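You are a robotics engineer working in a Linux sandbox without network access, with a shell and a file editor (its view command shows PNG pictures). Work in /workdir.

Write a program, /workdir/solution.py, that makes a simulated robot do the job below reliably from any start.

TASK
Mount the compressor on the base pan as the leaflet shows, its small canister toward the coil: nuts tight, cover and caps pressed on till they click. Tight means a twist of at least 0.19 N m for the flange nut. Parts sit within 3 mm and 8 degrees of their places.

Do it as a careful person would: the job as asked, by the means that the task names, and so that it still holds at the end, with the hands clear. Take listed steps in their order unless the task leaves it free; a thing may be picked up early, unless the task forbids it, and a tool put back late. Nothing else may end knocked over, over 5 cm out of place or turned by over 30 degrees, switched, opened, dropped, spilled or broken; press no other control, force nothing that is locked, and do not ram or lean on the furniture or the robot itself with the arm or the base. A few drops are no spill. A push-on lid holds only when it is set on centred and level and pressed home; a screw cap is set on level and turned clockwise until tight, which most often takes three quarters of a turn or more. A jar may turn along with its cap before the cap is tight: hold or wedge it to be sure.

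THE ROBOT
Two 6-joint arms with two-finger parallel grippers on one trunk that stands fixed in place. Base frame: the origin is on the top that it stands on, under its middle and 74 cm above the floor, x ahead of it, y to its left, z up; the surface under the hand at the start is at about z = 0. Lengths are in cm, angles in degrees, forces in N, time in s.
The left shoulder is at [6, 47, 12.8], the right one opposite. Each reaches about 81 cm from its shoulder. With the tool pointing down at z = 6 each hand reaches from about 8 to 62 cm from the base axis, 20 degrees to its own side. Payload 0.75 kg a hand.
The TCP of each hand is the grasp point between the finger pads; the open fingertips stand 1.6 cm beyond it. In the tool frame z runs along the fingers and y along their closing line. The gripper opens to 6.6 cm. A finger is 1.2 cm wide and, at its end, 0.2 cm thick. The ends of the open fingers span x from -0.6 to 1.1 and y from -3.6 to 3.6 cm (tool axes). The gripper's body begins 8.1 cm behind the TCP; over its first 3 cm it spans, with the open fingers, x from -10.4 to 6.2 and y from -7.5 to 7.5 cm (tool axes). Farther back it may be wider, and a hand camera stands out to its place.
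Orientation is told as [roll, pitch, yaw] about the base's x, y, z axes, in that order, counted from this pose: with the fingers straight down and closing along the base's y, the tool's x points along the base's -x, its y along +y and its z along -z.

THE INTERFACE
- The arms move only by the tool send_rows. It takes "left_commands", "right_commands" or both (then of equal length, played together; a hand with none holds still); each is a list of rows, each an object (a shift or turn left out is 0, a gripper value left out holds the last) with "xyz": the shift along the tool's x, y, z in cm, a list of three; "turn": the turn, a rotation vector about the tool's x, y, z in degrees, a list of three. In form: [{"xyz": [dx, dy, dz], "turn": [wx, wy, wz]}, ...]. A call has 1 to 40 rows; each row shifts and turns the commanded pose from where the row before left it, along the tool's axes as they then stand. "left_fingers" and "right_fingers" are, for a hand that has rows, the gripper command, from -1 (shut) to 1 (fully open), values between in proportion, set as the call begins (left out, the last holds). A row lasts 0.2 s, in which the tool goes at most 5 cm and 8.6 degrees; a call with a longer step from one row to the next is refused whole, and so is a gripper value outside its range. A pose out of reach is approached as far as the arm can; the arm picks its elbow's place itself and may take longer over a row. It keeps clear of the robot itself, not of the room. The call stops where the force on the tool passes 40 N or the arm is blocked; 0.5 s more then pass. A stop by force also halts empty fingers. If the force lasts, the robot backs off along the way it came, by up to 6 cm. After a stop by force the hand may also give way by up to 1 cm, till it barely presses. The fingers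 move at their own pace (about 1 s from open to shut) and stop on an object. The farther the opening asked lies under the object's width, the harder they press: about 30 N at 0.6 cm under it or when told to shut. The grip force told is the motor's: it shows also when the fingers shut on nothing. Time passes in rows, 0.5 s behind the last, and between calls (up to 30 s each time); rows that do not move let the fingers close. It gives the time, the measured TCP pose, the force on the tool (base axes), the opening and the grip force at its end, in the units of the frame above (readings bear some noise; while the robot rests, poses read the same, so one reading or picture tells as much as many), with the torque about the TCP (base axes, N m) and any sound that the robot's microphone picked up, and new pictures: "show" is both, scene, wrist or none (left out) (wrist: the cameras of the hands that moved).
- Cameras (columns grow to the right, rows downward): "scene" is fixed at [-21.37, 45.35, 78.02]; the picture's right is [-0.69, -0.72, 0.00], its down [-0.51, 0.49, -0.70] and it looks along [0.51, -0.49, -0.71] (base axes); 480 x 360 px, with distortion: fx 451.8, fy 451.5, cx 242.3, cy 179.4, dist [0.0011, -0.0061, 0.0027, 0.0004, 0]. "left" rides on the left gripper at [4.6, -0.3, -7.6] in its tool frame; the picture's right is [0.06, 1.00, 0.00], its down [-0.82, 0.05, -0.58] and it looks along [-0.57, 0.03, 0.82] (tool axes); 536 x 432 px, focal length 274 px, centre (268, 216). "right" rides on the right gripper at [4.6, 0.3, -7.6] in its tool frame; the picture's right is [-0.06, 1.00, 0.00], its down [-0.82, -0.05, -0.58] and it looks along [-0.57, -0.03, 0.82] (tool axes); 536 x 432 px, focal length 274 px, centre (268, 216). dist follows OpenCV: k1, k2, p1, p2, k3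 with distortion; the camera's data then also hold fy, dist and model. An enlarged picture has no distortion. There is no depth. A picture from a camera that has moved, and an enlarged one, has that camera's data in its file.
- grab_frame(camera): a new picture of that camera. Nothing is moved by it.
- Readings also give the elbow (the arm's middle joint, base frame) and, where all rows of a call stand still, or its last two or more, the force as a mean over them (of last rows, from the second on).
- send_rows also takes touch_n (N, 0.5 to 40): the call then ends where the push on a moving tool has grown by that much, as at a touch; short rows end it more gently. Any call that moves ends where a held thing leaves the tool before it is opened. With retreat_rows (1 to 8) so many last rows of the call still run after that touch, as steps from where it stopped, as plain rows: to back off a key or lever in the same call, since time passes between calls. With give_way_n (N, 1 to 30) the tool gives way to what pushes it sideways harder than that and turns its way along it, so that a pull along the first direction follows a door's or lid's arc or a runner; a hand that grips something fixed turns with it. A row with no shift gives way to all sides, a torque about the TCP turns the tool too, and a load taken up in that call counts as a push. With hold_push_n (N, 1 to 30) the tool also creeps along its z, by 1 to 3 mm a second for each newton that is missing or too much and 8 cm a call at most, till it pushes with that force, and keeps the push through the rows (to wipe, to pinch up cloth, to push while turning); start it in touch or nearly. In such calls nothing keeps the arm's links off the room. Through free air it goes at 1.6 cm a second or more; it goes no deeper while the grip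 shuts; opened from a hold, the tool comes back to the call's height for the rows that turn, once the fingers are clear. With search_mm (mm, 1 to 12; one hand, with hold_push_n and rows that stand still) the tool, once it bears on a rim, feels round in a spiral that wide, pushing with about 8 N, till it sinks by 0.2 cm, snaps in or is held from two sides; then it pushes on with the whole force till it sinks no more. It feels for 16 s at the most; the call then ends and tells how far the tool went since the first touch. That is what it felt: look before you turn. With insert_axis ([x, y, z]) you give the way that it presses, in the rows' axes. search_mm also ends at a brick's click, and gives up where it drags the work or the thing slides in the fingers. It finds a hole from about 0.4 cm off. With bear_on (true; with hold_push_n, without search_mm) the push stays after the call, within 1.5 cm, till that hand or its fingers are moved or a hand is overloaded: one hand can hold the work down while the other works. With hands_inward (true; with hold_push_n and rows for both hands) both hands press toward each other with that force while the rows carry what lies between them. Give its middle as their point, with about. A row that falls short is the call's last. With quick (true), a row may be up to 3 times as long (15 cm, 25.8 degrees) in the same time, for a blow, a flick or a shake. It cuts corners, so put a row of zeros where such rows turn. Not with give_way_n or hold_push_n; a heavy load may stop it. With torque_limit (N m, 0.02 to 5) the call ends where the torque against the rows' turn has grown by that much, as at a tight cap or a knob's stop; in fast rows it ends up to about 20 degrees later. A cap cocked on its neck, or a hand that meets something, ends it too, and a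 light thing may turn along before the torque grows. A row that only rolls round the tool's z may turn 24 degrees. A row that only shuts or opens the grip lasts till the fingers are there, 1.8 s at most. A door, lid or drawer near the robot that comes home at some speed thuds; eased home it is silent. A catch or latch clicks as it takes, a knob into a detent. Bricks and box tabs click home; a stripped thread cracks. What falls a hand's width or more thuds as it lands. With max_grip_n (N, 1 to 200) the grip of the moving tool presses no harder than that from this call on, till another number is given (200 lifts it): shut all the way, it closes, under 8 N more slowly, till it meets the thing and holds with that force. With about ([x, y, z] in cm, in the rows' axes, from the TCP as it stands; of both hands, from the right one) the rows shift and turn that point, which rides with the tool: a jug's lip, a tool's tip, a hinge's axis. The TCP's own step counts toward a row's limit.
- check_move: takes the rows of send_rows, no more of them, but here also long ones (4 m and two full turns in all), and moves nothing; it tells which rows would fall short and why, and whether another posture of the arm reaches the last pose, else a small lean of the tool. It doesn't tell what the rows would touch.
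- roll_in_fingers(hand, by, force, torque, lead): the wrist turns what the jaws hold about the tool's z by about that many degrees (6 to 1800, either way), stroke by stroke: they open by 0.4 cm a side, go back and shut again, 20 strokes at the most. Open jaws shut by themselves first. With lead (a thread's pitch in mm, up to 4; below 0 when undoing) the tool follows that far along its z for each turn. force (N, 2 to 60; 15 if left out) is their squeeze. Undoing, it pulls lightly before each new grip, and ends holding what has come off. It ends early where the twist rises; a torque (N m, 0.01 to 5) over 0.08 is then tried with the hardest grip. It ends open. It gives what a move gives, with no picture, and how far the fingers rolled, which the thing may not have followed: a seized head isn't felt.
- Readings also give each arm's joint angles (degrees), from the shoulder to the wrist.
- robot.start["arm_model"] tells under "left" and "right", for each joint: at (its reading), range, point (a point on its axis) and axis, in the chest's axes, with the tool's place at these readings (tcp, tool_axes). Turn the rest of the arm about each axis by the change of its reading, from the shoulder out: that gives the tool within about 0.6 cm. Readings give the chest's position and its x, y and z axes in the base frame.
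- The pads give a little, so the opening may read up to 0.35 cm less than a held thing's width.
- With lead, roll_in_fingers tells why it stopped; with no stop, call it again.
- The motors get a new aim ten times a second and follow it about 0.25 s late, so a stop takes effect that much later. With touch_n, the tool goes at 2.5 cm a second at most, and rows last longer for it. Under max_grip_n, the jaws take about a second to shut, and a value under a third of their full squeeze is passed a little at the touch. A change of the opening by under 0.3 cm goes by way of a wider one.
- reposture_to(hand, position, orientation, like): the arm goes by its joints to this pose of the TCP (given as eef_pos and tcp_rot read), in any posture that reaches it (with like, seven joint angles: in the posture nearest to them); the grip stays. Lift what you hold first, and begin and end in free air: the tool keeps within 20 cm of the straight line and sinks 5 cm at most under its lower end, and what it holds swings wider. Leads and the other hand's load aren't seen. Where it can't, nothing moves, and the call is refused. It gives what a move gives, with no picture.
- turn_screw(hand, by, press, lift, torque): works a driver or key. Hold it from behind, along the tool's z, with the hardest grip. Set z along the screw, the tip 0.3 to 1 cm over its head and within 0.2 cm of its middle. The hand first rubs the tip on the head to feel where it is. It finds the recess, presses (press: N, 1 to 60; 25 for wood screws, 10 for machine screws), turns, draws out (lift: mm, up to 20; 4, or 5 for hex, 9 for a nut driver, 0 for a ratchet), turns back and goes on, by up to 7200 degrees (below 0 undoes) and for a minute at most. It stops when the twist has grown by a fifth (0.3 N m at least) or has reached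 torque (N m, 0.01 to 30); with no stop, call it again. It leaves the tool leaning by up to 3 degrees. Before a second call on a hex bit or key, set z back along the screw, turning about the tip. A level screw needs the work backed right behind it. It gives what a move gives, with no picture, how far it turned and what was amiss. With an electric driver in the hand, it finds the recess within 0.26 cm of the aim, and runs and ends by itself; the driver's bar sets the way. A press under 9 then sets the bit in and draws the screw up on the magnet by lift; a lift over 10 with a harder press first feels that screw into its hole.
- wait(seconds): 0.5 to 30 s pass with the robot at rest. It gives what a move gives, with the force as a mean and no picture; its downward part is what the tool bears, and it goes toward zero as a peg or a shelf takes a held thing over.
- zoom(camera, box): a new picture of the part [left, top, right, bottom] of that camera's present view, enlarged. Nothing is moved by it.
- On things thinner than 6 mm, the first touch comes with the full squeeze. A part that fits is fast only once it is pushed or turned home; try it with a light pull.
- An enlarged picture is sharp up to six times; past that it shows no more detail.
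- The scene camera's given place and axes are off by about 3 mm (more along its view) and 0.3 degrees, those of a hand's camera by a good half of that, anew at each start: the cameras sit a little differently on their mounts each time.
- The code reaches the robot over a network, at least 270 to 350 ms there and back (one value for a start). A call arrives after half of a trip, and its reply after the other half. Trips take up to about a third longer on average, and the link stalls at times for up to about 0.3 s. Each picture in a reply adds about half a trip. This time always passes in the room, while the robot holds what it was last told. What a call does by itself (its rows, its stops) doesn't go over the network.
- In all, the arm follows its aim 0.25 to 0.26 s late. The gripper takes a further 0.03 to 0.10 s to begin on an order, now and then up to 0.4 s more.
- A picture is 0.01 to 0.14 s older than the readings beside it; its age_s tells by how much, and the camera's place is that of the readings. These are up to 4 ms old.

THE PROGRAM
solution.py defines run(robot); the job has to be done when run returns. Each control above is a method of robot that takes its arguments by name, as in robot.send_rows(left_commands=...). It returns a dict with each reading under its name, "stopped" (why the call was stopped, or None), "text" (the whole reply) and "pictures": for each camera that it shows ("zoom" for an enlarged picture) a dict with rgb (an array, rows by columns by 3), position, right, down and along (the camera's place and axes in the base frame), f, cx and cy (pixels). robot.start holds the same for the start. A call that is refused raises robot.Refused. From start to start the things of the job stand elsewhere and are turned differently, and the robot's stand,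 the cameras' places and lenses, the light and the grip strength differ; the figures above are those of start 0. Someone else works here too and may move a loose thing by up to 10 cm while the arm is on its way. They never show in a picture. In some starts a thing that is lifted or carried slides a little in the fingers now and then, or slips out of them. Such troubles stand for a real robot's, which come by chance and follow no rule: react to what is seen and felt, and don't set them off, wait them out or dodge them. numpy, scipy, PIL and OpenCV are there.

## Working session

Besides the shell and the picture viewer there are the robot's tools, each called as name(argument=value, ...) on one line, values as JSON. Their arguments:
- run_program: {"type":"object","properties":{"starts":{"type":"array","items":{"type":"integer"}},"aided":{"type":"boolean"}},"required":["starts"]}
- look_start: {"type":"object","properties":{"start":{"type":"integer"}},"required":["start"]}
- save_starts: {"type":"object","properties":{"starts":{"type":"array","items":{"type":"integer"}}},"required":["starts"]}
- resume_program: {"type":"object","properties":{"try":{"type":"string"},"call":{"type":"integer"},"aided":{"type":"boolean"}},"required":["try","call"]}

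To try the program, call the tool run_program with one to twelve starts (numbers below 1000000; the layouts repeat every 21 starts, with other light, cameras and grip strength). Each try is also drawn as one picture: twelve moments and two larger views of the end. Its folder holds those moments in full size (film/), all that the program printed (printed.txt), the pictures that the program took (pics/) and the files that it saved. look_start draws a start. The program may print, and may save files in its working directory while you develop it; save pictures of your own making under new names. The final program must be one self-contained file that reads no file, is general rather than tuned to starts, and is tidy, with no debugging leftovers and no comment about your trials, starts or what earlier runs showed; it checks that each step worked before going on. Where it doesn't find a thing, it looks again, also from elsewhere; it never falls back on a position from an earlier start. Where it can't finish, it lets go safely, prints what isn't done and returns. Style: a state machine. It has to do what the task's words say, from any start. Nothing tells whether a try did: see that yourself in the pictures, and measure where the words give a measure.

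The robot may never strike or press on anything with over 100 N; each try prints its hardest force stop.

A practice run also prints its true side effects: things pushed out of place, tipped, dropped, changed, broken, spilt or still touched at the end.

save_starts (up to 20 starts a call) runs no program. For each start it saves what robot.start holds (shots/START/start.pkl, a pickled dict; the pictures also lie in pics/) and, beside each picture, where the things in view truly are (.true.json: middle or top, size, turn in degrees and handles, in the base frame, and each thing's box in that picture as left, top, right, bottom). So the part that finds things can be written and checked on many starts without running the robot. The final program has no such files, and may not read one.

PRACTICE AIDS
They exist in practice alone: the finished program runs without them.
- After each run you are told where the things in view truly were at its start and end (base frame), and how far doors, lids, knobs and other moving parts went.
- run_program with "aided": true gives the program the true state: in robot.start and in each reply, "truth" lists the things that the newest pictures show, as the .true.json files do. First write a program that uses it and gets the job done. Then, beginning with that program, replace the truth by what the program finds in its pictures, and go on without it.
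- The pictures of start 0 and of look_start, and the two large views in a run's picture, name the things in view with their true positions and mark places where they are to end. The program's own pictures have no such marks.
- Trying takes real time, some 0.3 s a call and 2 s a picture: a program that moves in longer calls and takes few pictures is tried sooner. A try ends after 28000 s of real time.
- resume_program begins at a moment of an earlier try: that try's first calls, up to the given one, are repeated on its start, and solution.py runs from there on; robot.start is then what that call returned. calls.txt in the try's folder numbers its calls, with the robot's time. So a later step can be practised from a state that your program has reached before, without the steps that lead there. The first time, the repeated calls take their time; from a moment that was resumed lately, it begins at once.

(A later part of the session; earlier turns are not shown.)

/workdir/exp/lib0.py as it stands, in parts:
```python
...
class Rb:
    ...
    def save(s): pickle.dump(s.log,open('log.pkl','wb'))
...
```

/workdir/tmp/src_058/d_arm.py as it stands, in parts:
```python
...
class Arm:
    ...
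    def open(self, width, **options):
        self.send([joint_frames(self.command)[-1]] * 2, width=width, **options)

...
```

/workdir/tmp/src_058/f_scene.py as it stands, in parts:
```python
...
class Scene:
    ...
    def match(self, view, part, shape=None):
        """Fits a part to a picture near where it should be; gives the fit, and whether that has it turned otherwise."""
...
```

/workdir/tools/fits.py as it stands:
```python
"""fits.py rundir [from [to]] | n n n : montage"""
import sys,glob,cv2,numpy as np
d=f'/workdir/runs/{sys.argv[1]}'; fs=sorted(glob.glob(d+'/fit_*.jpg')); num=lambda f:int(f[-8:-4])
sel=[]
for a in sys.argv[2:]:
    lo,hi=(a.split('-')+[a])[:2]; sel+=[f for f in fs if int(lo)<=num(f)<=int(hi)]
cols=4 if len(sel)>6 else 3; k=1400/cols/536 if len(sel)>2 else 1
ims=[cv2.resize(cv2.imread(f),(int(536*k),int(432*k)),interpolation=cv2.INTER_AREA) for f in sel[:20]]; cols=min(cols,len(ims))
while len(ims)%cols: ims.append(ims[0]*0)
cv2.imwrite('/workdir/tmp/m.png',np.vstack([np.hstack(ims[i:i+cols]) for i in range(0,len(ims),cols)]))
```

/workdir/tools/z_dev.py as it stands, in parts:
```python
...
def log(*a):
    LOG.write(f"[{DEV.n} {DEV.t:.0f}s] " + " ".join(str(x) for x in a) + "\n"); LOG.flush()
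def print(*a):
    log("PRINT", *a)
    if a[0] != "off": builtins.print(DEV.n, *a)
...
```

View /workdir/runs/059_start77/film.png

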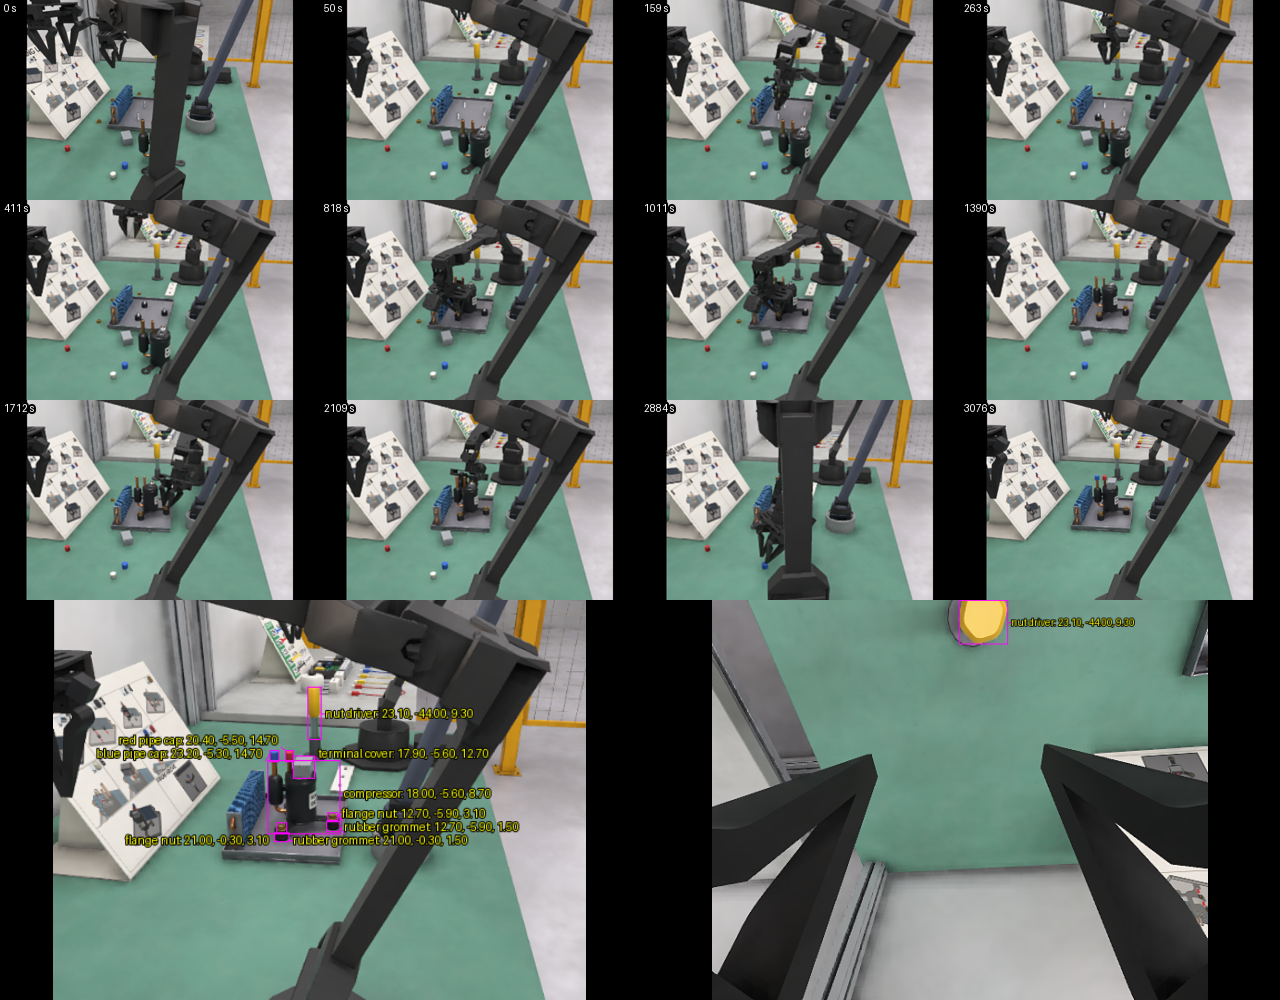

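```bash
cd /workdir && head -c 1500 runs/059_start77/calls.txt; echo; head -22 runs/059_start77/moves.txt | cut -c1-220; ls -d runs/*_start14 runs/*_start35 runs/*_start56 2>/dev/null; cat tools/ck.py | head -40; grep -n "DRIVER" src/c_models.py
```

```text
1 2.3 s send_rows
2 3.5 s send_rows
3 9.2 s send_rows
4 10.5 s send_rows
5 12.2 s wait
6 12.6 s grab_frame
7 14.2 s send_rows
8 15.7 s wait
9 16.1 s grab_frame
10 22.1 s send_rows
11 23.5 s wait
12 23.9 s grab_frame
13 28.0 s send_rows
14 29.4 s wait
15 29.7 s grab_frame
16 32.2 s send_rows
17 33.6 s wait
18 34.0 s grab_frame
19 38.5 s send_rows
20 39.9 s wait
21 40.2 s grab_frame
22 45.0 s send_rows
23 46.6 s wait
24 47.0 s grab_frame
25 48.6 s send_rows
26 50.0 s wait
27 50.3 s grab_frame
28 56.2 s send_rows
29 57.6 s wait
30 57.9 s grab_frame
31 62.0 s send_rows
32 63.3 s wait
33 63.7 s grab_frame
34 66.2 s send_rows
35 67.5 s wait
36 67.9 s grab_frame
37 72.3 s send_rows
38 73.7 s wait
39 74.0 s grab_frame
40 78.8 s send_rows
41 100.0 s send_rows
42 101.6 s send_rows
43 110.5 s send_rows
44 112.6 s send_rows
45 114.3 s send_rows
46 115.7 s wait
47 116.1 s zoom
48 118.8 s send_rows
49 121.0 s send_rows
50 122.3 s wait
51 122.9 s zoom
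52 124.7 s send_rows
53 126.0 s send_rows
54 127.3 s send_rows
55 128.5 s send_rows
56 129.8 s send_rows
57 131.1 s send_rows
58 132.8 s send_rows
59 134.2 s wait
60 134.5 s zoom
61 138.0 s send_rows
62 139.3 s wait
63 139.7 s zoom
64 149.6 s send_rows
65 151.8 s send_rows
66 153.2 s wait
67 153.6 s zoom
68 155.4 s wait
69 155.8 s zoom
70 158.8 s send_rows
71 159.8 s send_rows
72 160.9 s send_rows
73 162.0 s send_rows
74 163.1 s send_rows
75 164.2 s send_rows
76 165.4 s send_rows
77 166.5 s send_rows
78 167.7 s send_rows
79 168.9 s send_rows
8
1 t2.3 l rows8 [ 2.33 16.75  2.51  0.2  -0.7   0.2 ] {} pos[28.07, 46.02, 29.92] F[4.9, -0.6, 3.5] T[-0.01, 0.07, 0.04] w6.63 g0.1 None []
2 t3.5 l rows2 [0. 0. 0. 0. 0. 0.] {'show': 'wrist', 'left_fingers': 1.0} pos[28.03, 46.04, 29.88] F[3.9, -1.5, 4.4] T[0.03, 0.11, 0.09] w6.63 g0.1 None []
3 t9.2 r rows23 [  0.7  -45.18  -8.94   0.5   -0.7    0.1 ] {} pos[28.17, -45.93, 29.92] F[4.0, 0.6, 3.2] T[-0.07, -0.04, -0.08] w6.58 g0.1 None []
4 t10.5 r rows2 [0. 0. 0. 0. 0. 0.] {'show': 'wrist', 'right_fingers': 1.0} pos[28.13, -45.96, 29.84] F[5.1, 1.6, 3.1] T[-0.04, -0.02, -0.05] w6.58 g0.1 None []
7 t14.2 l rows2 [ -2.2   -4.36  -0.44   0.1   -0.6  -10.  ] {} pos[29.94, 41.92, 30.06] F[-3.1, 0.8, -3.8] T[0.01, 0.12, -0.1] w6.63 g0.0 None []
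10 t22.1 l rows24 [ -1.25   1.34   0.73  -8.3   -2.5  195.8 ] {} pos[32.95, 39.98, 29.87] F[5.3, -1.5, 4.4] T[0.07, 0.08, 0.08] w6.63 g0.1 None []
13 t28.0 l rows15 [ -16.      3.57    0.19    5.3    -6.3  -117.3 ] {} pos[22.17, 19.85, 30.17] F[-3.4, 5.2, -5.2] T[0.0, -0.05, -0.04] w6.63 g0.1 None []
16 t32.2 l rows7 [ -2.5  -10.49   1.28   6.2   -7.3  -55.  ] {} pos[16.09, 10.05, 30.13] F[-1.7, 6.2, -4.9] T[0.08, 0.05, -0.06] w6.63 g0.0 None []
19 t38.5 l rows17 [  0.74  15.4    2.62  -9.1   -2.9  137.1 ] {} pos[37.91, 14.12, 29.77] F[-6.1, 5.9, -4.1] T[0.04, 0.12, 0.07] w6.63 g0.1 None []
22 t45.0 l rows19 [  31.68   -5.34   -5.58   13.7    23.1  -148.7 ] {} pos[28.15, 46.11, 30.11] F[4.1, -0.5, 3.7] T[-0.01, -0.09, -0.06] w6.63 g0.1 None []
25 t48.6 r rows2 [-2.17  4.36 -0.43 -0.4  -0.5   9.8 ] {} pos[30.09, -41.97, 30.04] F[-4.1, -1.4, -4.5] T[-0.01, 0.13, 0.05] w6.58 g0.1 None []
28 t56.2 r rows24 [  -1.27   -1.27    0.68    8.4    -2.7  -195.6 ] {} pos[32.74, -39.97, 29.94] F[4.4, 0.6, 4.7] T[0.02, 0.07, -0.06] w6.58 g0.1 None []
31 t62.0 r rows15 [-15.91  -3.62   0.33  -5.4   -6.3  117.  ] {} pos[22.18, -19.96, 30.12] F[-2.5, -5.3, -5.1] T[0.07, -0.02, 0.07] w6.58 g0.1 None []
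34 t66.2 r rows7 [-2.62 10.53  1.26 -6.2  -7.6  55.2 ] {} pos[16.17, -9.92, 29.85] F[-0.7, -6.9, -5.4] T[-0.1, 0.05, 0.09] w6.58 g0.0 None []
37 t72.3 r rows17 [   0.74  -15.42    2.33    9.1    -2.8  -137.  ] {} pos[37.98, -14.09, 30.07] F[-5.0, -4.4, -4.3] T[-0.03, 0.12, -0.09] w6.58 g0.0 None []
40 t78.8 r rows19 [ 31.68   5.43  -5.24 -14.1   22.8  148.6 ] {} pos[28.14, -46.0, 29.93] F[4.6, 1.0, 3.6] T[0.02, -0.08, 0.08] w6.58 g0.1 None []
41 t100.0 l rows3 [-0.44 -0.66  0.19  2.1  -2.   -1.8 ] {} pos[28.48, 45.53, 29.93] F[5.3, 0.8, 4.0] T[0.08, 0.08, -0.11] w6.63 g0.0 None []
42 t101.6 r rows2 [0. 0. 0. 0. 0. 0.] {'right_fingers': 0.14242424242424256} pos[27.93, -46.1, 29.79] F[1.9, 0.1, 1.2] T[-0.12, 0.08, 0.04] w3.78 g0.0 None []
43 t110.5 r rows40 [  2.69  21.71  15.13   0.4   10.1  -19.1 ] {} pos[20.8, -25.94, 16.1] F[0.5, -0.6, 3.2] T[-0.03, 0.01, 0.09] w3.78 g0.0 None []
44 t112.6 r rows6 [-1.28 -0.13  7.73  0.1   0.   -0.5 ] {} pos[20.73, -25.85, 8.28] F[0.3, 0.9, 3.5] T[-0.1, -0.01, -0.05] w3.78 g0.0 None []
45 t114.3 r rows2 [0. 0. 0. 0. 0. 0.] {'right_fingers': 1.0} pos[20.64, -25.85, 8.19] F[2.2, 1.7, 2.6] T[-0.01, 0.07, 0.06] w6.57 g0.1 None []
48 t118.8 r rows2 [0. 0. 0. 0. 0. 0.] {'right_fingers': 0.14242424242424256} pos[20.54, -25.86, 8.1] F[-1.4, -1.6, 1.9] T[-0.01, -0.1, -0.06] w3.78 g0.1 None []
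runs/013_start14
runs/040_start14
runs/048_start35
exec(open('/workdir/tools/dev.py').read())
import json
def load_ck(path,robot=None):
    names={n:v for n,v in globals().items() if isinstance(v,(Kind,type))}; names.update({f"seat{i}":s for i,s in enumerate(SEATS)}); names['robot']=robot; names.update({f'{k.name}{i}': f for k, fs in WAYS_UP.items() for i, f in enumerate(fs)})
    class U(pickle.Unpickler):
        def persistent_load(s,n): return names[n]
    return U(open(glob.glob(path)[0],'rb')).load()[0]
def load_pic(path):
    path=glob.glob(path)[0]; d=json.load(open(path[:-4]+'.json')); d['rgb']=np.array(Image.open(path).convert('RGB')); return d
def view_of(path,arm,width=None):
    p=load_pic(path); arm.joints=joints_at(frame(-arm.shoulder)@camera_of(p)@inverse(arm.told_mount)); v=View(p,arm)
    for c in finger_corners(width or arm.width): v.hide(apply(inverse(arm.mount),swollen(c,.05)))
    return v
def pic_map(run):
    """call number -> picture path (grab_frame / zoom calls)"""
    calls=[int(l.split()[0]) for l in open(f'/workdir/runs/{run}/calls.txt') if l.split()[-1] in ('grab_frame','zoom')]
    pics=sorted(glob.glob(f'/workdir/runs/{run}/pics/*.png'),key=lambda p:int(p.split('/')[-1].split('_')[0]))
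    return dict(zip(calls[::-1],pics[::-1]))

def tilt_of(pose): return np.degrees(np.arccos(np.clip(pose[2, 2], -1, 1)))
163:DRIVER = Kind("nut driver", driver_shape(), "yellow", 3, 17.9, least_quality=0.45)
```

```bash
cd /workdir && sed -n '/^def driver_shape/,/^$/p' src/c_models.py; python3 - <<'E'
import re,numpy as np
prev={}
for l in open('runs/059_start77/moves.txt'):
    m=re.match(r'(\d+) t(\S+) (\w) rows(\d+) .* pos\[(.*?)\] F\[(.*?)\]',l)
    if not m: continue
    p=np.array(eval(m[5])); h=m[3]
    if h=='r' and (np.hypot(p[0]-23,p[1]+44)<24 or (h in prev and np.hypot(prev[h][0]-23,prev[h][1]+44)<24)) and int(m[4])>3: print(m[1],m[2],m[4],p,m[6])
    prev[h]=p
E
ls runs/059_start77/pics | head -40; grep -i "driver" runs/048_start35/printed.txt | head -3
```

```text
def driver_shape():
    """The nut driver in its stand."""
    shape = Shape(0.2).ring(3.05, 0, side=1).ring(2.97, 0.55).solid(cylinder(2.97, 0, 0.55))
    shape.ring(1.35, 5.8).barrel(1.35, 0.55, 5.8).barrel(0.87, 5.8, 10.3)
    return shape.ring(1.18, 17.9).barrel(1.5, 11, 17).solid(cylinder(1.18, 10.3, 17.9))

3 9.2 23 [ 28.17 -45.93  29.92] 4.0, 0.6, 3.2
28 56.2 24 [ 32.74 -39.97  29.94] 4.4, 0.6, 4.7
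31 62.0 15 [ 22.18 -19.96  30.12] -2.5, -5.3, -5.1
40 78.8 19 [ 28.14 -46.    29.93] 4.6, 1.0, 3.6
43 110.5 40 [ 20.8  -25.94  16.1 ] 0.5, -0.6, 3.2
44 112.6 6 [ 20.73 -25.85   8.28] 0.3, 0.9, 3.5
49 121.0 6 [ 20.49 -25.7    4.48] 1.0, 0.8, 2.2
61 138.0 10 [ 20.72 -25.76   4.66] 0.7, 0.5, -4.4
64 149.6 40 [21.18 -6.15  8.83] -2.0, -7.3, -1.2
96 200.3 40 [ 35.75 -27.93  26.13] 6.3, 4.0, 3.4
97 209.1 40 [ 29.52 -38.49  27.7 ] 0.1, 0.0, 3.0
98 218.0 40 [ 17.02 -18.6   20.96] 1.2, 0.3, 2.7
119 263.4 40 [ 22.2  -20.22  17.04] -0.8, 0.0, -4.1
120 272.2 40 [ 29.71 -42.65  28.51] 0.4, 0.5, -1.8
121 281.1 40 [ 30.65 -18.89  17.72] -3.8, -5.2, -1.4
201 411.4 40 [ 32.6  -32.35  24.61] 1.6, 2.5, 0.1
202 416.8 23 [ 28.47 -45.72  29.67] 3.9, 0.6, 4.6
268 594.3 12 [ 28.52 -45.86  32.76] -4.2, -0.1, -5.8
269 603.2 40 [ 28.   -17.82  25.91] -3.6, -5.6, -3.3
275 623.2 36 [ 27.83 -23.67   7.98] 0.8, 0.8, 3.0
280 632.1 5 [ 27.56 -23.39   3.85] 1.0, -0.1, 2.4
291 647.7 10 [ 27.64 -23.55   4.68] 0.4, -0.7, -4.6
294 659.3 40 [27.08 -5.21 20.73] -4.6, -9.3, -3.9
489 1140.5 40 [ 31.76 -37.04  28.74] 4.7, 2.7, 3.5
490 1144.3 15 [ 28.59 -45.77  29.89] 4.4, 0.6, 5.3
543 1266.6 12 [ 28.66 -45.87  32.96] -4.1, -0.1, -5.6
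544 1275.6 40 [ 27.52 -17.78  25.86] -3.5, -6.0, -3.6
596 1381.1 40 [ 31.29 -25.07  23.77] 3.6, 5.6, 1.8
597 1389.9 40 [ 29.99 -43.43  28.94] -1.1, -0.4, 2.3
598 1398.8 40 [ 27.02 -17.24  20.29] 0.8, 0.0, 3.0
1105 2520.2 40 [ 32.47 -38.49  25.77] -0.3, 0.3, -4.2
1106 2529.1 40 [ 30.91 -25.8   26.86] -5.1, -3.7, -4.5
1107 2535.0 25 [18.77 -8.87 21.97] -1.8, -7.9, -3.3
1156 2630.1 40 [ 31.51 -37.14  28.6 ] 5.1, 2.6, 3.9
1157 2634.1 15 [ 28.53 -45.72  29.76] 6.0, -0.2, 4.4
000_left.json
000_left.png
000_right.json
000_right.png
000_scene.json
000_scene.png
002_left.json
002_left.png
005_right.json
005_right.png
007_left.json
007_left.png
011_left.json
011_left.png
015_left.json
015_left.png
019_left.json
019_left.png
023_left.json
023_left.png
027_left.json
027_left.png
031_right.json
031_right.png
034_right.json
034_right.png
039_right.json
039_right.png
043_right.json
043_right.png
047_right.json
047_right.png
051_right.json
051_right.png
062_zoom.json
062_zoom.png
067_zoom.json
067_zoom.png
078_zoom.json
078_zoom.png
```

```bash
cd /workdir && grep -h "nut driver" runs/048_start35/log.txt runs/040_start14/log.txt | cut -c1-220 | head -5; ls runs/048_start35/pics | tail -3; python3 - <<'E'
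from PIL import Image
a=Image.open('runs/059_start77/pics/005_right.png').convert('RGB'); b=Image.open('runs/059_start77/film.png').convert('RGB').crop((712,600,1208,1000)); c=Image.open('runs/048_start35/film.png').convert('RGB').crop((712,600,1208,1000))
s=Image.new('RGB',(1200,400))
s.paste(a.crop((230,0,350,120)).resize((400,400),3),(0,0)); s.paste(b.crop((215,0,325,110)).resize((400,400),3),(400,0)); s.paste(c.resize((400,322),3),(800,0)); s.save('tmp/m.png')
E
```

```text
[40 75s]    fit nut driver q0.83 shown0.58 at[ 22.86 -43.74   0.02] yaw0.1 tilt0.4 moved[0.2  0.92 0.02 0.36 0.2  0.07] truth[23.1, -44.0, 9.3] yaw-79.0 tilt1 err[-0.21  0.2  -0.33]
[40 75s]    fit nut driver q0.81 shown1.00 at[ 22.6  -44.36   0.51] yaw-0.3 tilt0.3 moved[-0.24 -0.38  0.51 -0.31  0.21 -0.31] truth[23.1, -44.0, 9.3] yaw-79.0 tilt1 err[-0.46 -0.33  0.16]
[40 75s]    fit nut driver q0.74 shown0.78 at[ 22.87 -43.75   0.03] yaw0.1 tilt0.3 moved[-0.01  0.3   0.03  0.14  0.    0.06] truth[23.1, -44.0, 9.3] yaw-79.0 tilt1 err[-0.22  0.21 -0.32]
979_zoom.png
993_zoom.json
993_zoom.png
```

View /workdir/tmp/m.png

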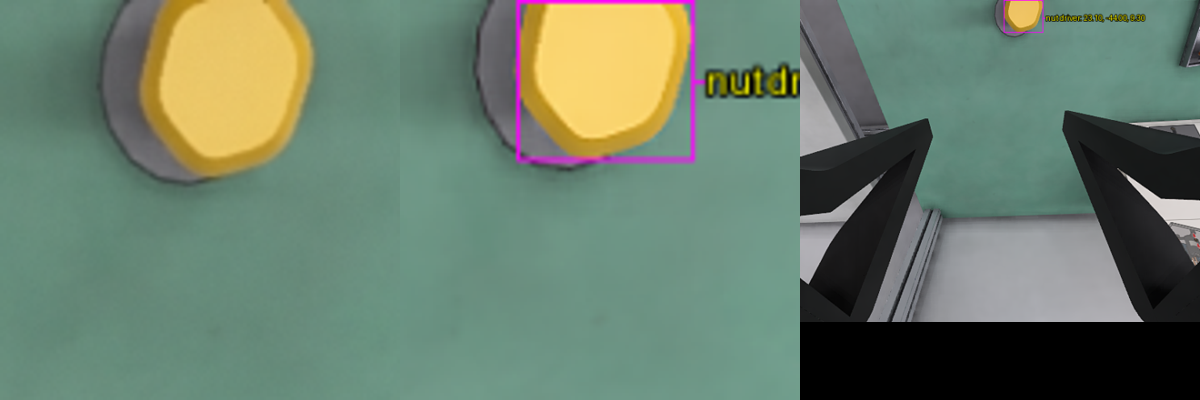

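```bash
cd /workdir && W=200 tools/lgu 059_start62 205 325 | cut -c1-200
```

```text
[207] fit compressor q0.75 s0.97 at[7.67 19.44 0.11] yaw-47.6 tilt0.5 
[207] STATE grasp compressor left w6.59 cost0.1 stroke0.0 lean-0 to seat3
[211] fit compressor q0.76 s0.94 at[7.78 19.58 0.08] yaw-47.5 tilt0.3 
[221] lower 9 miss [-0.02 -0.02 0.13] lead [-0.43 0.47 0.37 0.12 0.03 -0.75]
[224] fit compressor q0.65 s0.82 at[7.83 19.56 0.01] yaw-47.7 tilt0.3 
[224] STATE carry compressor left w5.52
[227] fit compressor q0.64 s0.82 at[7.75 19.8 2.26] yaw-47.6 tilt0.5 
[229] STATE align compressor left w5.52
[231] fit landmark q0.87 s0.54 at[31.24 0.46 0.58] yaw-0.2 tilt0.4 
[233] fit compressor q0.59 s0.82 at[26.57 -2.11 4.15] yaw0.1 tilt0.9 
[233] STATE insert compressor left w5.52
[240] lower 6 miss [0.03 -0.05 0.02] lead [0.33 -0.43 1.06 -0.15 -0.48 0.35]
[244] lower 4 miss [-0.07 0.13 -0.57] lead [0.22 0.12 0.95 -0.01 -0.28 0.23]
[244] PRINT compressor, insert: the part does not go onto its seat
[244] STATE recover compressor left w5.52
[245] STATE carry compressor left w5.52
[248] fit compressor q0.62 s0.82 at[29.24 0.3 5.63] yaw0.5 tilt0.9 
[249] STATE align compressor left w5.52
[251] fit landmark q0.88 s0.53 at[31.13 0.44 0.19] yaw-0.2 tilt0.0 
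[253] fit compressor q0.67 s0.79 at[26.6 -2.04 5.21] yaw-0.6 tilt0.5 
[253] STATE insert compressor left w5.52
[260] lower 6 miss [-0.16 0.11 0.05] lead [0.27 -0.31 1.03 0.2 -0.51 0.15]
[263] lower 3 miss [-0.27 0.19 -0.71] lead [-0.25 -0.07 0.95 -0.21 -0.13 -0.18]
[263] PRINT compressor, insert: the part does not go onto its seat
[263] STATE recover compressor left w5.52
[264] STATE carry compressor left w5.52
[267] fit compressor q0.59 s0.82 at[29.1 0.22 5.69] yaw-0.3 tilt1.0 
[268] STATE align compressor left w5.52
[270] fit landmark q0.82 s0.53 at[31.17 0.47 0.22] yaw-0.2 tilt0.1 
[272] fit compressor q0.63 s0.78 at[26.29 -2.18 4.87] yaw-0.5 tilt0.2 
[272] STATE insert compressor left w5.52
[278] lower 5 miss [-0.22 -0.04 -0. ] lead [0.18 -0.34 0.67 0.05 -0.31 0.08]
[282] lower 4 miss [-0.12 0.05 -0.63] lead [-0.28 0.46 0.42 -0.17 -0.04 0.01]
[282] PRINT compressor, insert: the part does not go onto its seat
[282] STATE recover compressor left w5.52
[283] STATE carry compressor left w5.52
[286] fit compressor q0.63 s0.78 at[29.16 0.24 6.2 ] yaw-0.1 tilt0.0 
[288] STATE align compressor left w5.52
[290] fit compressor q0.67 s0.83 at[46.39 44.07 0.87] yaw120.3 tilt0.7 
[290] STATE park compressor left w5.52
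[295] lower 5 miss [-0.01 -0. -0.93] lead [0.3 1.54 1.3 -0.01 -0.86 0.25]
[298] STATE choose compressor left w6.59
[298] STATE approach compressor left w6.59 cost0.1 stroke0.0 lean-0 to seat3
[301] fit compressor q0.76 s0.98 at[47.09 44.06 0.43] yaw119.8 tilt0.6 
[301] STATE grasp compressor left w6.59 cost0.1 stroke0.0 lean-0 to seat3
[305] fit compressor q0.74 s0.95 at[47.06 44.11 0.18] yaw119.8 tilt0.2 
[315] lower 9 miss [-0.02 0. 0.03] lead [-0.26 0.88 0.24 0.13 -0.1 -0.29]
[318] fit compressor q0.65 s0.87 at[47.04 44.11 0.05] yaw119.9 tilt0.2 
[318] STATE carry compressor left w5.54
[321] fit compressor q0.66 s0.87 at[46.71 44.02 1.91] yaw119.8 tilt1.0 
[323] STATE align compressor left w5.54
[325] fit landmark q0.91 s0.52 at[31.02 0.48 0.19] yaw-0.2 tilt0.1 
```

```bash
cd /workdir && W=200 tools/lgu 059_start62 325 360 | cut -c1-160; python3 tools/fits.py 059_start62 231-233 251-253 325-327
```

```text
[325] fit landmark q0.91 s0.52 at[31.02 0.48 0.19] yaw-0.2 tilt0.1 
[327] fit compressor q0.64 s0.85 at[26.54 3.2 4.36] yaw0.1 tilt0.4 
[327] STATE insert compressor left w5.54
[334] lower 6 miss [-0.06 0.01 0.05] lead [0.01 0.31 0.92 0.1 -0.23 -0.03]
[337] lower 3 miss [0.05 0.02 0. ] lead [0.31 0.34 0.35 0.1 0.04 0.31]
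[344] lower 7 miss [0. 0.08 -0.06] lead [0.22 0.99 1.36 0.2 -1.06 0.03]
[344] STATE release compressor left w5.54
[345] push [0. 0. 0.] at [28.98 0.51 2.31] F [-3.6, 6.4, -9.0] lead [0.03 -0.07 0.32 0.1 -0.45 0.01]
[347] STATE check compressor left w6.61
[349] fit compressor q0.76 s0.93 at[29.07 0.55 2.2 ] yaw-0.3 tilt0.4 
[349] STATE choose compressor left w6.61
[349] STATE approach flange nut left w6.61 cost4.8 stroke0.0 lean-0 to [13. 0. 0.]
[356] fit flange nut q0.61 s1.00 at[39.14 -18.13 -0.33] yaw43.7 tilt1.3 
[356] STATE approach flange nut right w6.59 cost5.5 stroke0.0 lean-0 to [13. 0. 0.]
```

View /workdir/tmp/m.png

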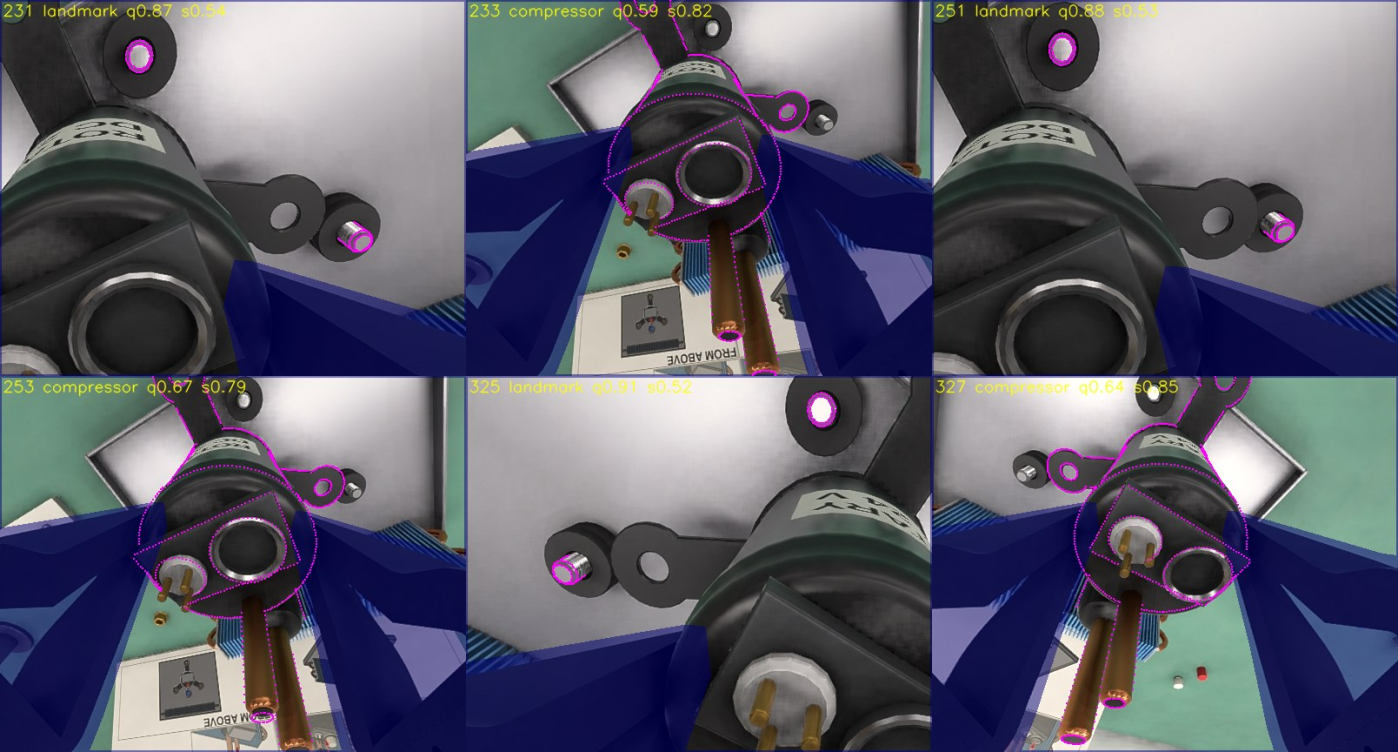

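```bash
cd /workdir && W=200 tools/lgu 059_start74 208 345 | cut -c1-150; echo ...; W=200 tools/lgu 059_start74 1325 1375 | cut -c1-150; echo; W=200 tools/lgu 059_start72 1135 1200 | cut -c1-170
```

```text
[210] lower 8 miss [0.04 0.03 0.11] lead [0.48 0.87 -0.37 -0.15 0.46 0.32]
[213] fit compressor q0.81 s0.75 at[29.09 13.38 0.02] yaw-157.3 tilt0.3 
[213] STATE carry compressor right w5.54
[216] fit compressor q0.84 s0.76 at[28.76 13.02 1.31] yaw-157.5 tilt1.2 
[217] STATE align compressor right w5.54
[219] fit landmark q0.78 s0.24 at[30.87 -9.88 0.05] yaw0.1 tilt0.1 
[222] fit landmark q0.69 s0.21 at[30.78 -9.9 0.16] yaw0.2 tilt0.0 
[225] fit landmark q0.84 s0.25 at[30.87 -9.92 0.12] yaw0.0 tilt0.1 
[228] fit landmark q0.76 s0.14 at[30.84 -9.91 0.1 ] yaw0.1 tilt0.0 
[232] fit base pan q0.94 s0.37 at[30.94 -10.06 -0.35] yaw0.3 tilt0.6 
[232] PRINT compressor, align: the seat is not where it was seen
[232] STATE recover compressor right w5.54
[233] STATE carry compressor right w5.54
[236] fit compressor q0.81 s0.76 at[29.7 -11.33 16.25] yaw23.1 tilt27.6 
[237] STATE align compressor right w5.54
[239] fit landmark q0.82 s0.21 at[31.02 -9.75 0.16] yaw0.4 tilt0.0 
[242] fit landmark q0.83 s0.21 at[30.94 -9.75 0.15] yaw0.5 tilt0.1 
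[245] fit landmark q0.81 s0.25 at[31.03 -9.78 0.17] yaw0.4 tilt0.1 
[247] fit compressor q0.88 s0.76 at[26.98 -10.06 6.08] yaw-30.2 tilt0.7 
[250] fit landmark q0.80 s0.18 at[30.99 -9.8 0.16] yaw0.4 tilt0.1 
[253] fit landmark q0.65 s0.09 at[30.96 -9.76 0.11] yaw0.5 tilt0.0 
[256] fit landmark q0.58 s0.10 at[30.95 -9.78 0.19] yaw0.7 tilt1.9 
[259] fit landmark q0.65 s0.04 at[30.97 -9.81 0.1 ] yaw0.4 tilt0.0 
[263] fit base pan q0.90 s0.36 at[30.85 -9.88 0.31] yaw0.5 tilt0.0 
[263] PRINT compressor, align: the seat is not where it was seen
[263] STATE recover compressor right w5.51
[264] STATE carry compressor right w5.51
[267] fit compressor q0.82 s0.78 at[30.23 -10.92 15.43] yaw25.4 tilt25.6 
[268] STATE align compressor right w5.51
[270] fit landmark q0.82 s0.29 at[30.98 -9.82 0.23] yaw0.3 tilt0.1 
[272] fit compressor q0.83 s0.79 at[25.48 -10.04 4.9 ] yaw0.6 tilt0.4 
[272] STATE insert compressor right w5.51
[278] lower 5 miss [0.06 -0.01 0.01] lead [-0.25 0.4 0.76 -0.28 -0.58 -0.31]
[281] lower 3 miss [0.04 0.04 0.15] lead [-0.3 0.81 -0.25 -0.05 0.47 -0.3 ]
[284] lower 3 miss [0.04 0.04 -0.44] lead [-0.26 1.16 1.65 -0.27 -1.51 -0.55]
[284] STATE release compressor right w5.51
[285] push [0. 0. 0.] at [28.9 -9.88 2.72] F [-1.1, -1.4, -8.2] lead [-0.02 0.03 0.14 -0.02 -0.16 -0.06]
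[287] STATE check compressor right w6.61
[289] fit compressor q0.90 s0.92 at[28.84 -9.93 2.26] yaw0.4 tilt0.2 
[289] STATE choose compressor right w6.61
[289] STATE approach flange nut right w6.61 cost2.6 stroke0.0 lean20 to seat4
[294] fit flange nut q0.65 s1.00 at[43.28 -26.32 -0.02] yaw59.4 tilt0.1 
[294] STATE grasp flange nut right w6.64 cost2.5 stroke0.0 lean20 to seat4
[298] fit flange nut q0.73 s1.00 at[43.26 -26.33 -0.01] yaw59.5 tilt0.0 
[303] lower 4 miss [0.03 -0.01 -0.03] lead [-0.28 0.77 0.55 0.05 0.01 -0.39]
[306] fit flange nut q0.81 s0.59 at[43.13 -26.4 -0.25] yaw59.9 tilt1.3 
[306] STATE carry flange nut right w1.2
[309] fit flange nut q0.81 s0.60 at[43.29 -26.47 2.48] yaw60.3 tilt1.4 
[311] STATE align flange nut right w1.2
[313] fit landmark q0.93 s0.69 at[30.8 -9.98 0.13] yaw0.5 tilt0.1 
[315] fit flange nut q0.84 s0.60 at[30.17 -2.98 4.58] yaw-149.7 tilt1.3 
[315] STATE insert flange nut right w1.2
[320] lower 4 miss [-0.02 0.03 -0. ] lead [0.14 -0.35 0.26 0.13 0.11 0.38]
[324] lower 4 miss [-0.14 -0.26 -0.58] lead [0.31 -0.14 1.83 0.06 -0.82 0.43]
[324] PRINT flange nut, insert: the part does not go onto its seat
[324] STATE recover flange nut right w1.2
[325] STATE carry flange nut right w1.2
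[328] fit flange nut q0.82 s0.59 at[32.01 -4.37 6.62] yaw-151.0 tilt2.1 
[329] STATE align flange nut right w1.2
[331] fit landmark q0.94 s0.70 at[30.82 -9.94 0.1 ] yaw0.5 tilt0.2 
[333] fit flange nut q0.84 s0.60 at[29.81 -2.95 5.02] yaw-144.1 tilt0.3 
[333] STATE insert flange nut right w1.2
[337] lower 3 miss [0.09 0.17 0.23] lead [0.35 -0.32 0.03 0.15 0.03 0.36]
[343] lower 6 miss [-0.01 -0.01 0.01] lead [-0.27 0.24 1.16 0.02 -0.77 -0.01]
[343] STATE release flange nut right w1.2
[344] push [0. 0. 0.] at [31.72 -4.9 3.07] F [-0.6, -0.2, -1.8] lead [0. -0.14 0.28 0.06 -0.22 0.04]
...
[1330] fit compressor q0.76 s0.57 at[28.71 -10.17 2.22] yaw-1.5 tilt0.0 
[1335] fit red cap q0.99 s1.00 at[16.66 17.32 0. ] yaw-0.0 tilt0.0 
[1335] STATE grasp red cap right w6.52 cost1.6 stroke0.0 lean29 to seat10
[1339] fit red cap q0.99 s1.00 at[16.66 17.31 -0.02] yaw-0.0 tilt0.0 
[1343] lower 3 miss [-0.05 -0.18 -1.07] lead [0.09 1.57 -1.77 -0.2 0.8 0.51]
[1343] PRINT red cap, grasp: the fingers did not get round the part
[1343] STATE recover red cap right w2.86
[1346] STATE choose red cap right w4.04
[1346] STATE approach red cap right w4.04 cost1.6 stroke0.0 lean29 to seat10
[1351] fit red cap q0.99 s1.00 at[16.66 17.3 0.01] yaw0.0 tilt0.0 
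[1351] STATE grasp red cap right w6.58 cost1.6 stroke0.0 lean29 to seat10
[1355] fit red cap q0.99 s1.00 at[16.66 17.32 -0.02] yaw0.0 tilt0.0 
[1360] lower 4 miss [0.18 0.03 0.05] lead [-0.45 1. -0.27 0.13 0.43 -0.29]
[1363] fit red cap q0.97 s1.00 at[16.46 17.29 -0. ] yaw-0.0 tilt0.1 
[1363] STATE carry red cap right w1.32
[1366] fit red cap q0.98 s1.00 at[16.73 17.47 2.95] yaw-0.2 tilt0.4 
[1368] STATE align red cap right w1.32
[1370] fit landmark q0.90 s0.45 at[28.54 -10.21 2.3 ] yaw-1.6 tilt0.1 
[1372] fit red cap q0.99 s1.00 at[28.09 -10.32 15.96] yaw-106.5 tilt0.7 
[1372] STATE insert red cap right w1.32

[1137] fit terminal cover q0.91 s1.00 at[38.42 58.99 -0.06] yaw115.4 tilt0.3 
[1144] lower 6 miss [-0.02 0.03 0.07] lead [0.51 0.25 0.73 0.1 -0.04 0.01]
[1147] fit terminal cover q0.84 s1.00 at[38.41 59. -0.16] yaw115.4 tilt1.1 
[1147] STATE carry terminal cover left w4.77
[1150] fit terminal cover q0.88 s1.00 at[38.54 59.09 2.64] yaw116.1 tilt1.6 
[1152] STATE align terminal cover left w4.77
[1154] fit landmark q0.81 s0.48 at[29.03 10. 2.45] yaw4.0 tilt0.4 
[1156] fit terminal cover q0.84 s1.00 at[29.34 10.96 15.07] yaw-176.3 tilt1.7 
[1156] STATE insert terminal cover left w4.77
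[1159] lower 2 miss [0.6 0.33 0.09] lead [0.87 -0.09 0.27 0.2 0.24 -0.25]
[1163] lower 4 miss [-0.01 -0.05 -0.01] lead [-0.09 0.71 0.63 -0.01 -0.22 0.01]
[1165] lower 2 miss [0.01 0. -1.13] lead [-0.05 1.28 0.88 0.09 -0.41 0.27]
[1165] STATE press terminal cover left w4.78
[1166] push [-0. -0. -8.] at [28.39 9.88 12.7 ] F [0.8, -1.9, 15.3] lead [-0.03 1.4 1.15 0.32 -0.01 -0.03]
[1167] push [-0. -0. -12.] at [28.38 9.87 12.7 ] F [-1.2, 1.0, 17.4] lead [0.01 1.81 1.44 0.33 -0.29 0.02]
[1168] push [-0. -0. -16.] at [28.44 9.84 12.61] F [-0.2, -0.9, 20.3] lead [-0.01 2.26 1.46 0.36 0.07 -0.03]
[1169] push [-0. -0. -20.] at [28.54 9.84 12.46] F [3.2, -2.3, 24.1] lead [-0.11 2.52 1.78 0.5 -0.01 0.06]
[1169] PRINT terminal cover, press: the part does not click
[1169] STATE recover terminal cover left w4.78
[1170] STATE carry terminal cover left w4.74
[1173] fit terminal cover q0.85 s1.00 at[28.95 9.82 15.25] yaw-177.3 tilt8.8 
[1174] STATE align terminal cover left w4.74
[1176] fit landmark q0.90 s0.72 at[28.92 10. 2.38] yaw4.0 tilt0.4 
[1178] fit terminal cover q0.87 s1.00 at[24.73 9.91 14.42] yaw4.0 tilt2.3 
[1181] fit landmark q0.91 s0.71 at[28.96 9.99 2.38] yaw4.0 tilt0.5 
[1183] fit terminal cover q0.89 s1.00 at[24.78 9.94 14.58] yaw4.1 tilt0.2 
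[1183] STATE insert terminal cover left w4.74
[1189] lower 5 miss [0.08 -0.01 0.12] lead [0.39 0.26 0.64 0.12 -0.54 0.22]
[1192] lower 3 miss [0.03 -0. 0.19] lead [0.36 0.49 0.25 0.06 0.24 -0.09]
[1199] !! ['heard: snap']
[1199] lower 7 miss [-0.15 -0. -0.04] lead [-0.39 1.02 1.08 -0.47 -0.67 -0.41]
[1199] STATE press terminal cover left w4.74
[1200] push [-0. -0. -8.] at [28.44 10. 11.52] F [2.5, -3.8, 9.5] lead [0.06 1.33 1.18 -0.59 0.28 0.03]
[1200] STATE release terminal cover left w4.73
```

```bash
cd /workdir && cat > tools/prot.py <<'E'
"""prot.py PREFIX: the last picture of the protector's seat before the cover goes on, for each run"""
import sys,glob,re
from PIL import Image,ImageDraw
runs=sorted(glob.glob(f'/workdir/runs/{sys.argv[1]}_*'))
s=Image.new('RGB',(4*340,3*274))
for i,r in enumerate(runs):
    on=False;n=None
    for l in open(r+'/log.txt'):
        if 'STATE' in l: on='align terminal cover' in l
        if on and 'fit landmark' in l: n=int(re.match(r'\[(\d+)',l)[1])
    if n is None: continue
    im=Image.open(f'{r}/fit_{n:04d}.jpg').resize((340,274),3); ImageDraw.Draw(im).text((4,258),r.split('/')[-1],fill='cyan'); s.paste(im,(i%4*340,i//4*274))
s.save('/workdir/tmp/m.png')
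E
python3 tools/prot.py 059; for r in runs/059_*; do grep -A6 "STATE check.*protector" $r/log.txt | grep "fit.*protector" | tail -1 | cut -c1-160; done
```

```text
[1212 2706s]    fit overload protector q0.98 shown0.66 at[27.18  1.87 12.02] yaw87.1 tilt0.0 moved[ 0.03  0.03 -0.    0.13  0.01 -0.  ] 
[1067 2296s]    fit overload protector q1.00 shown0.67 at[27.64  0.72 12.18] yaw-162.1 tilt0.3 moved[ 0.04 -0.04  0.07  0.01  0.08 -0.  ] 
[1125 2525s]    fit overload protector q1.00 shown0.78 at[26.51  0.78 12.11] yaw151.6 tilt0.4 moved[ 0.04  0.01  0.06 -0.07  0.04  0.  ] 
[1123 2645s]    fit overload protector q1.00 shown0.65 at[28.29 10.92 12.09] yaw154.0 tilt0.6 moved[ 0.03 -0.07  0.01  0.05  0.08 -0.  ] 
[1010 2383s]    fit overload protector q1.00 shown0.62 at[27.88 -3.51 11.99] yaw136.7 tilt0.0 moved[-0.03 -0.05 -0.02  0.07  0.08  0.  ] 
[1170 2647s]    fit overload protector q1.00 shown0.77 at[28.02 -9.56 11.9 ] yaw-166.2 tilt0.2 moved[ 0.02 -0.06  0.03  0.07 -0.    0.  ] 
[1156 2469s]    fit overload protector q1.00 shown0.67 at[26.87 -4.22 12.12] yaw150.1 tilt0.8 moved[ 0.03 -0.06  0.01 -0.19  0.07  0.  ] 
[1251 2730s]    fit overload protector q0.92 shown1.00 at[27.19  1.58 12.13] yaw92.4 tilt0.2 moved[ 0.05  0.02  0.05  0.24  0.16 -0.  ] 
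[1205 2728s]    fit overload protector q1.00 shown0.72 at[17.25 -4.79 12.  ] yaw-131.1 tilt0.4 moved[ 0.03 -0.04  0.04  0.15  0.25 -0.01] 
[1113 2632s]    fit overload protector q0.97 shown0.67 at[21.76 -3.49 12.06] yaw96.1 tilt0.3 moved[-0.02 -0.03  0.01  0.08  0.05 -0.  ] 
[1143 2477s]    fit overload protector q0.89 shown1.00 at[27.41  1.44 12.04] yaw169.0 tilt0.3 moved[-0.02  0.01  0.05 -0.07 -0.08  0.  ] 
[1229 2707s]    fit overload protector q0.81 shown0.97 at[27.47  1.06 12.17] yaw108.7 tilt0.5 moved[ 0.05 -0.03  0.07 -0.15 -0.08  0.  ] 
```

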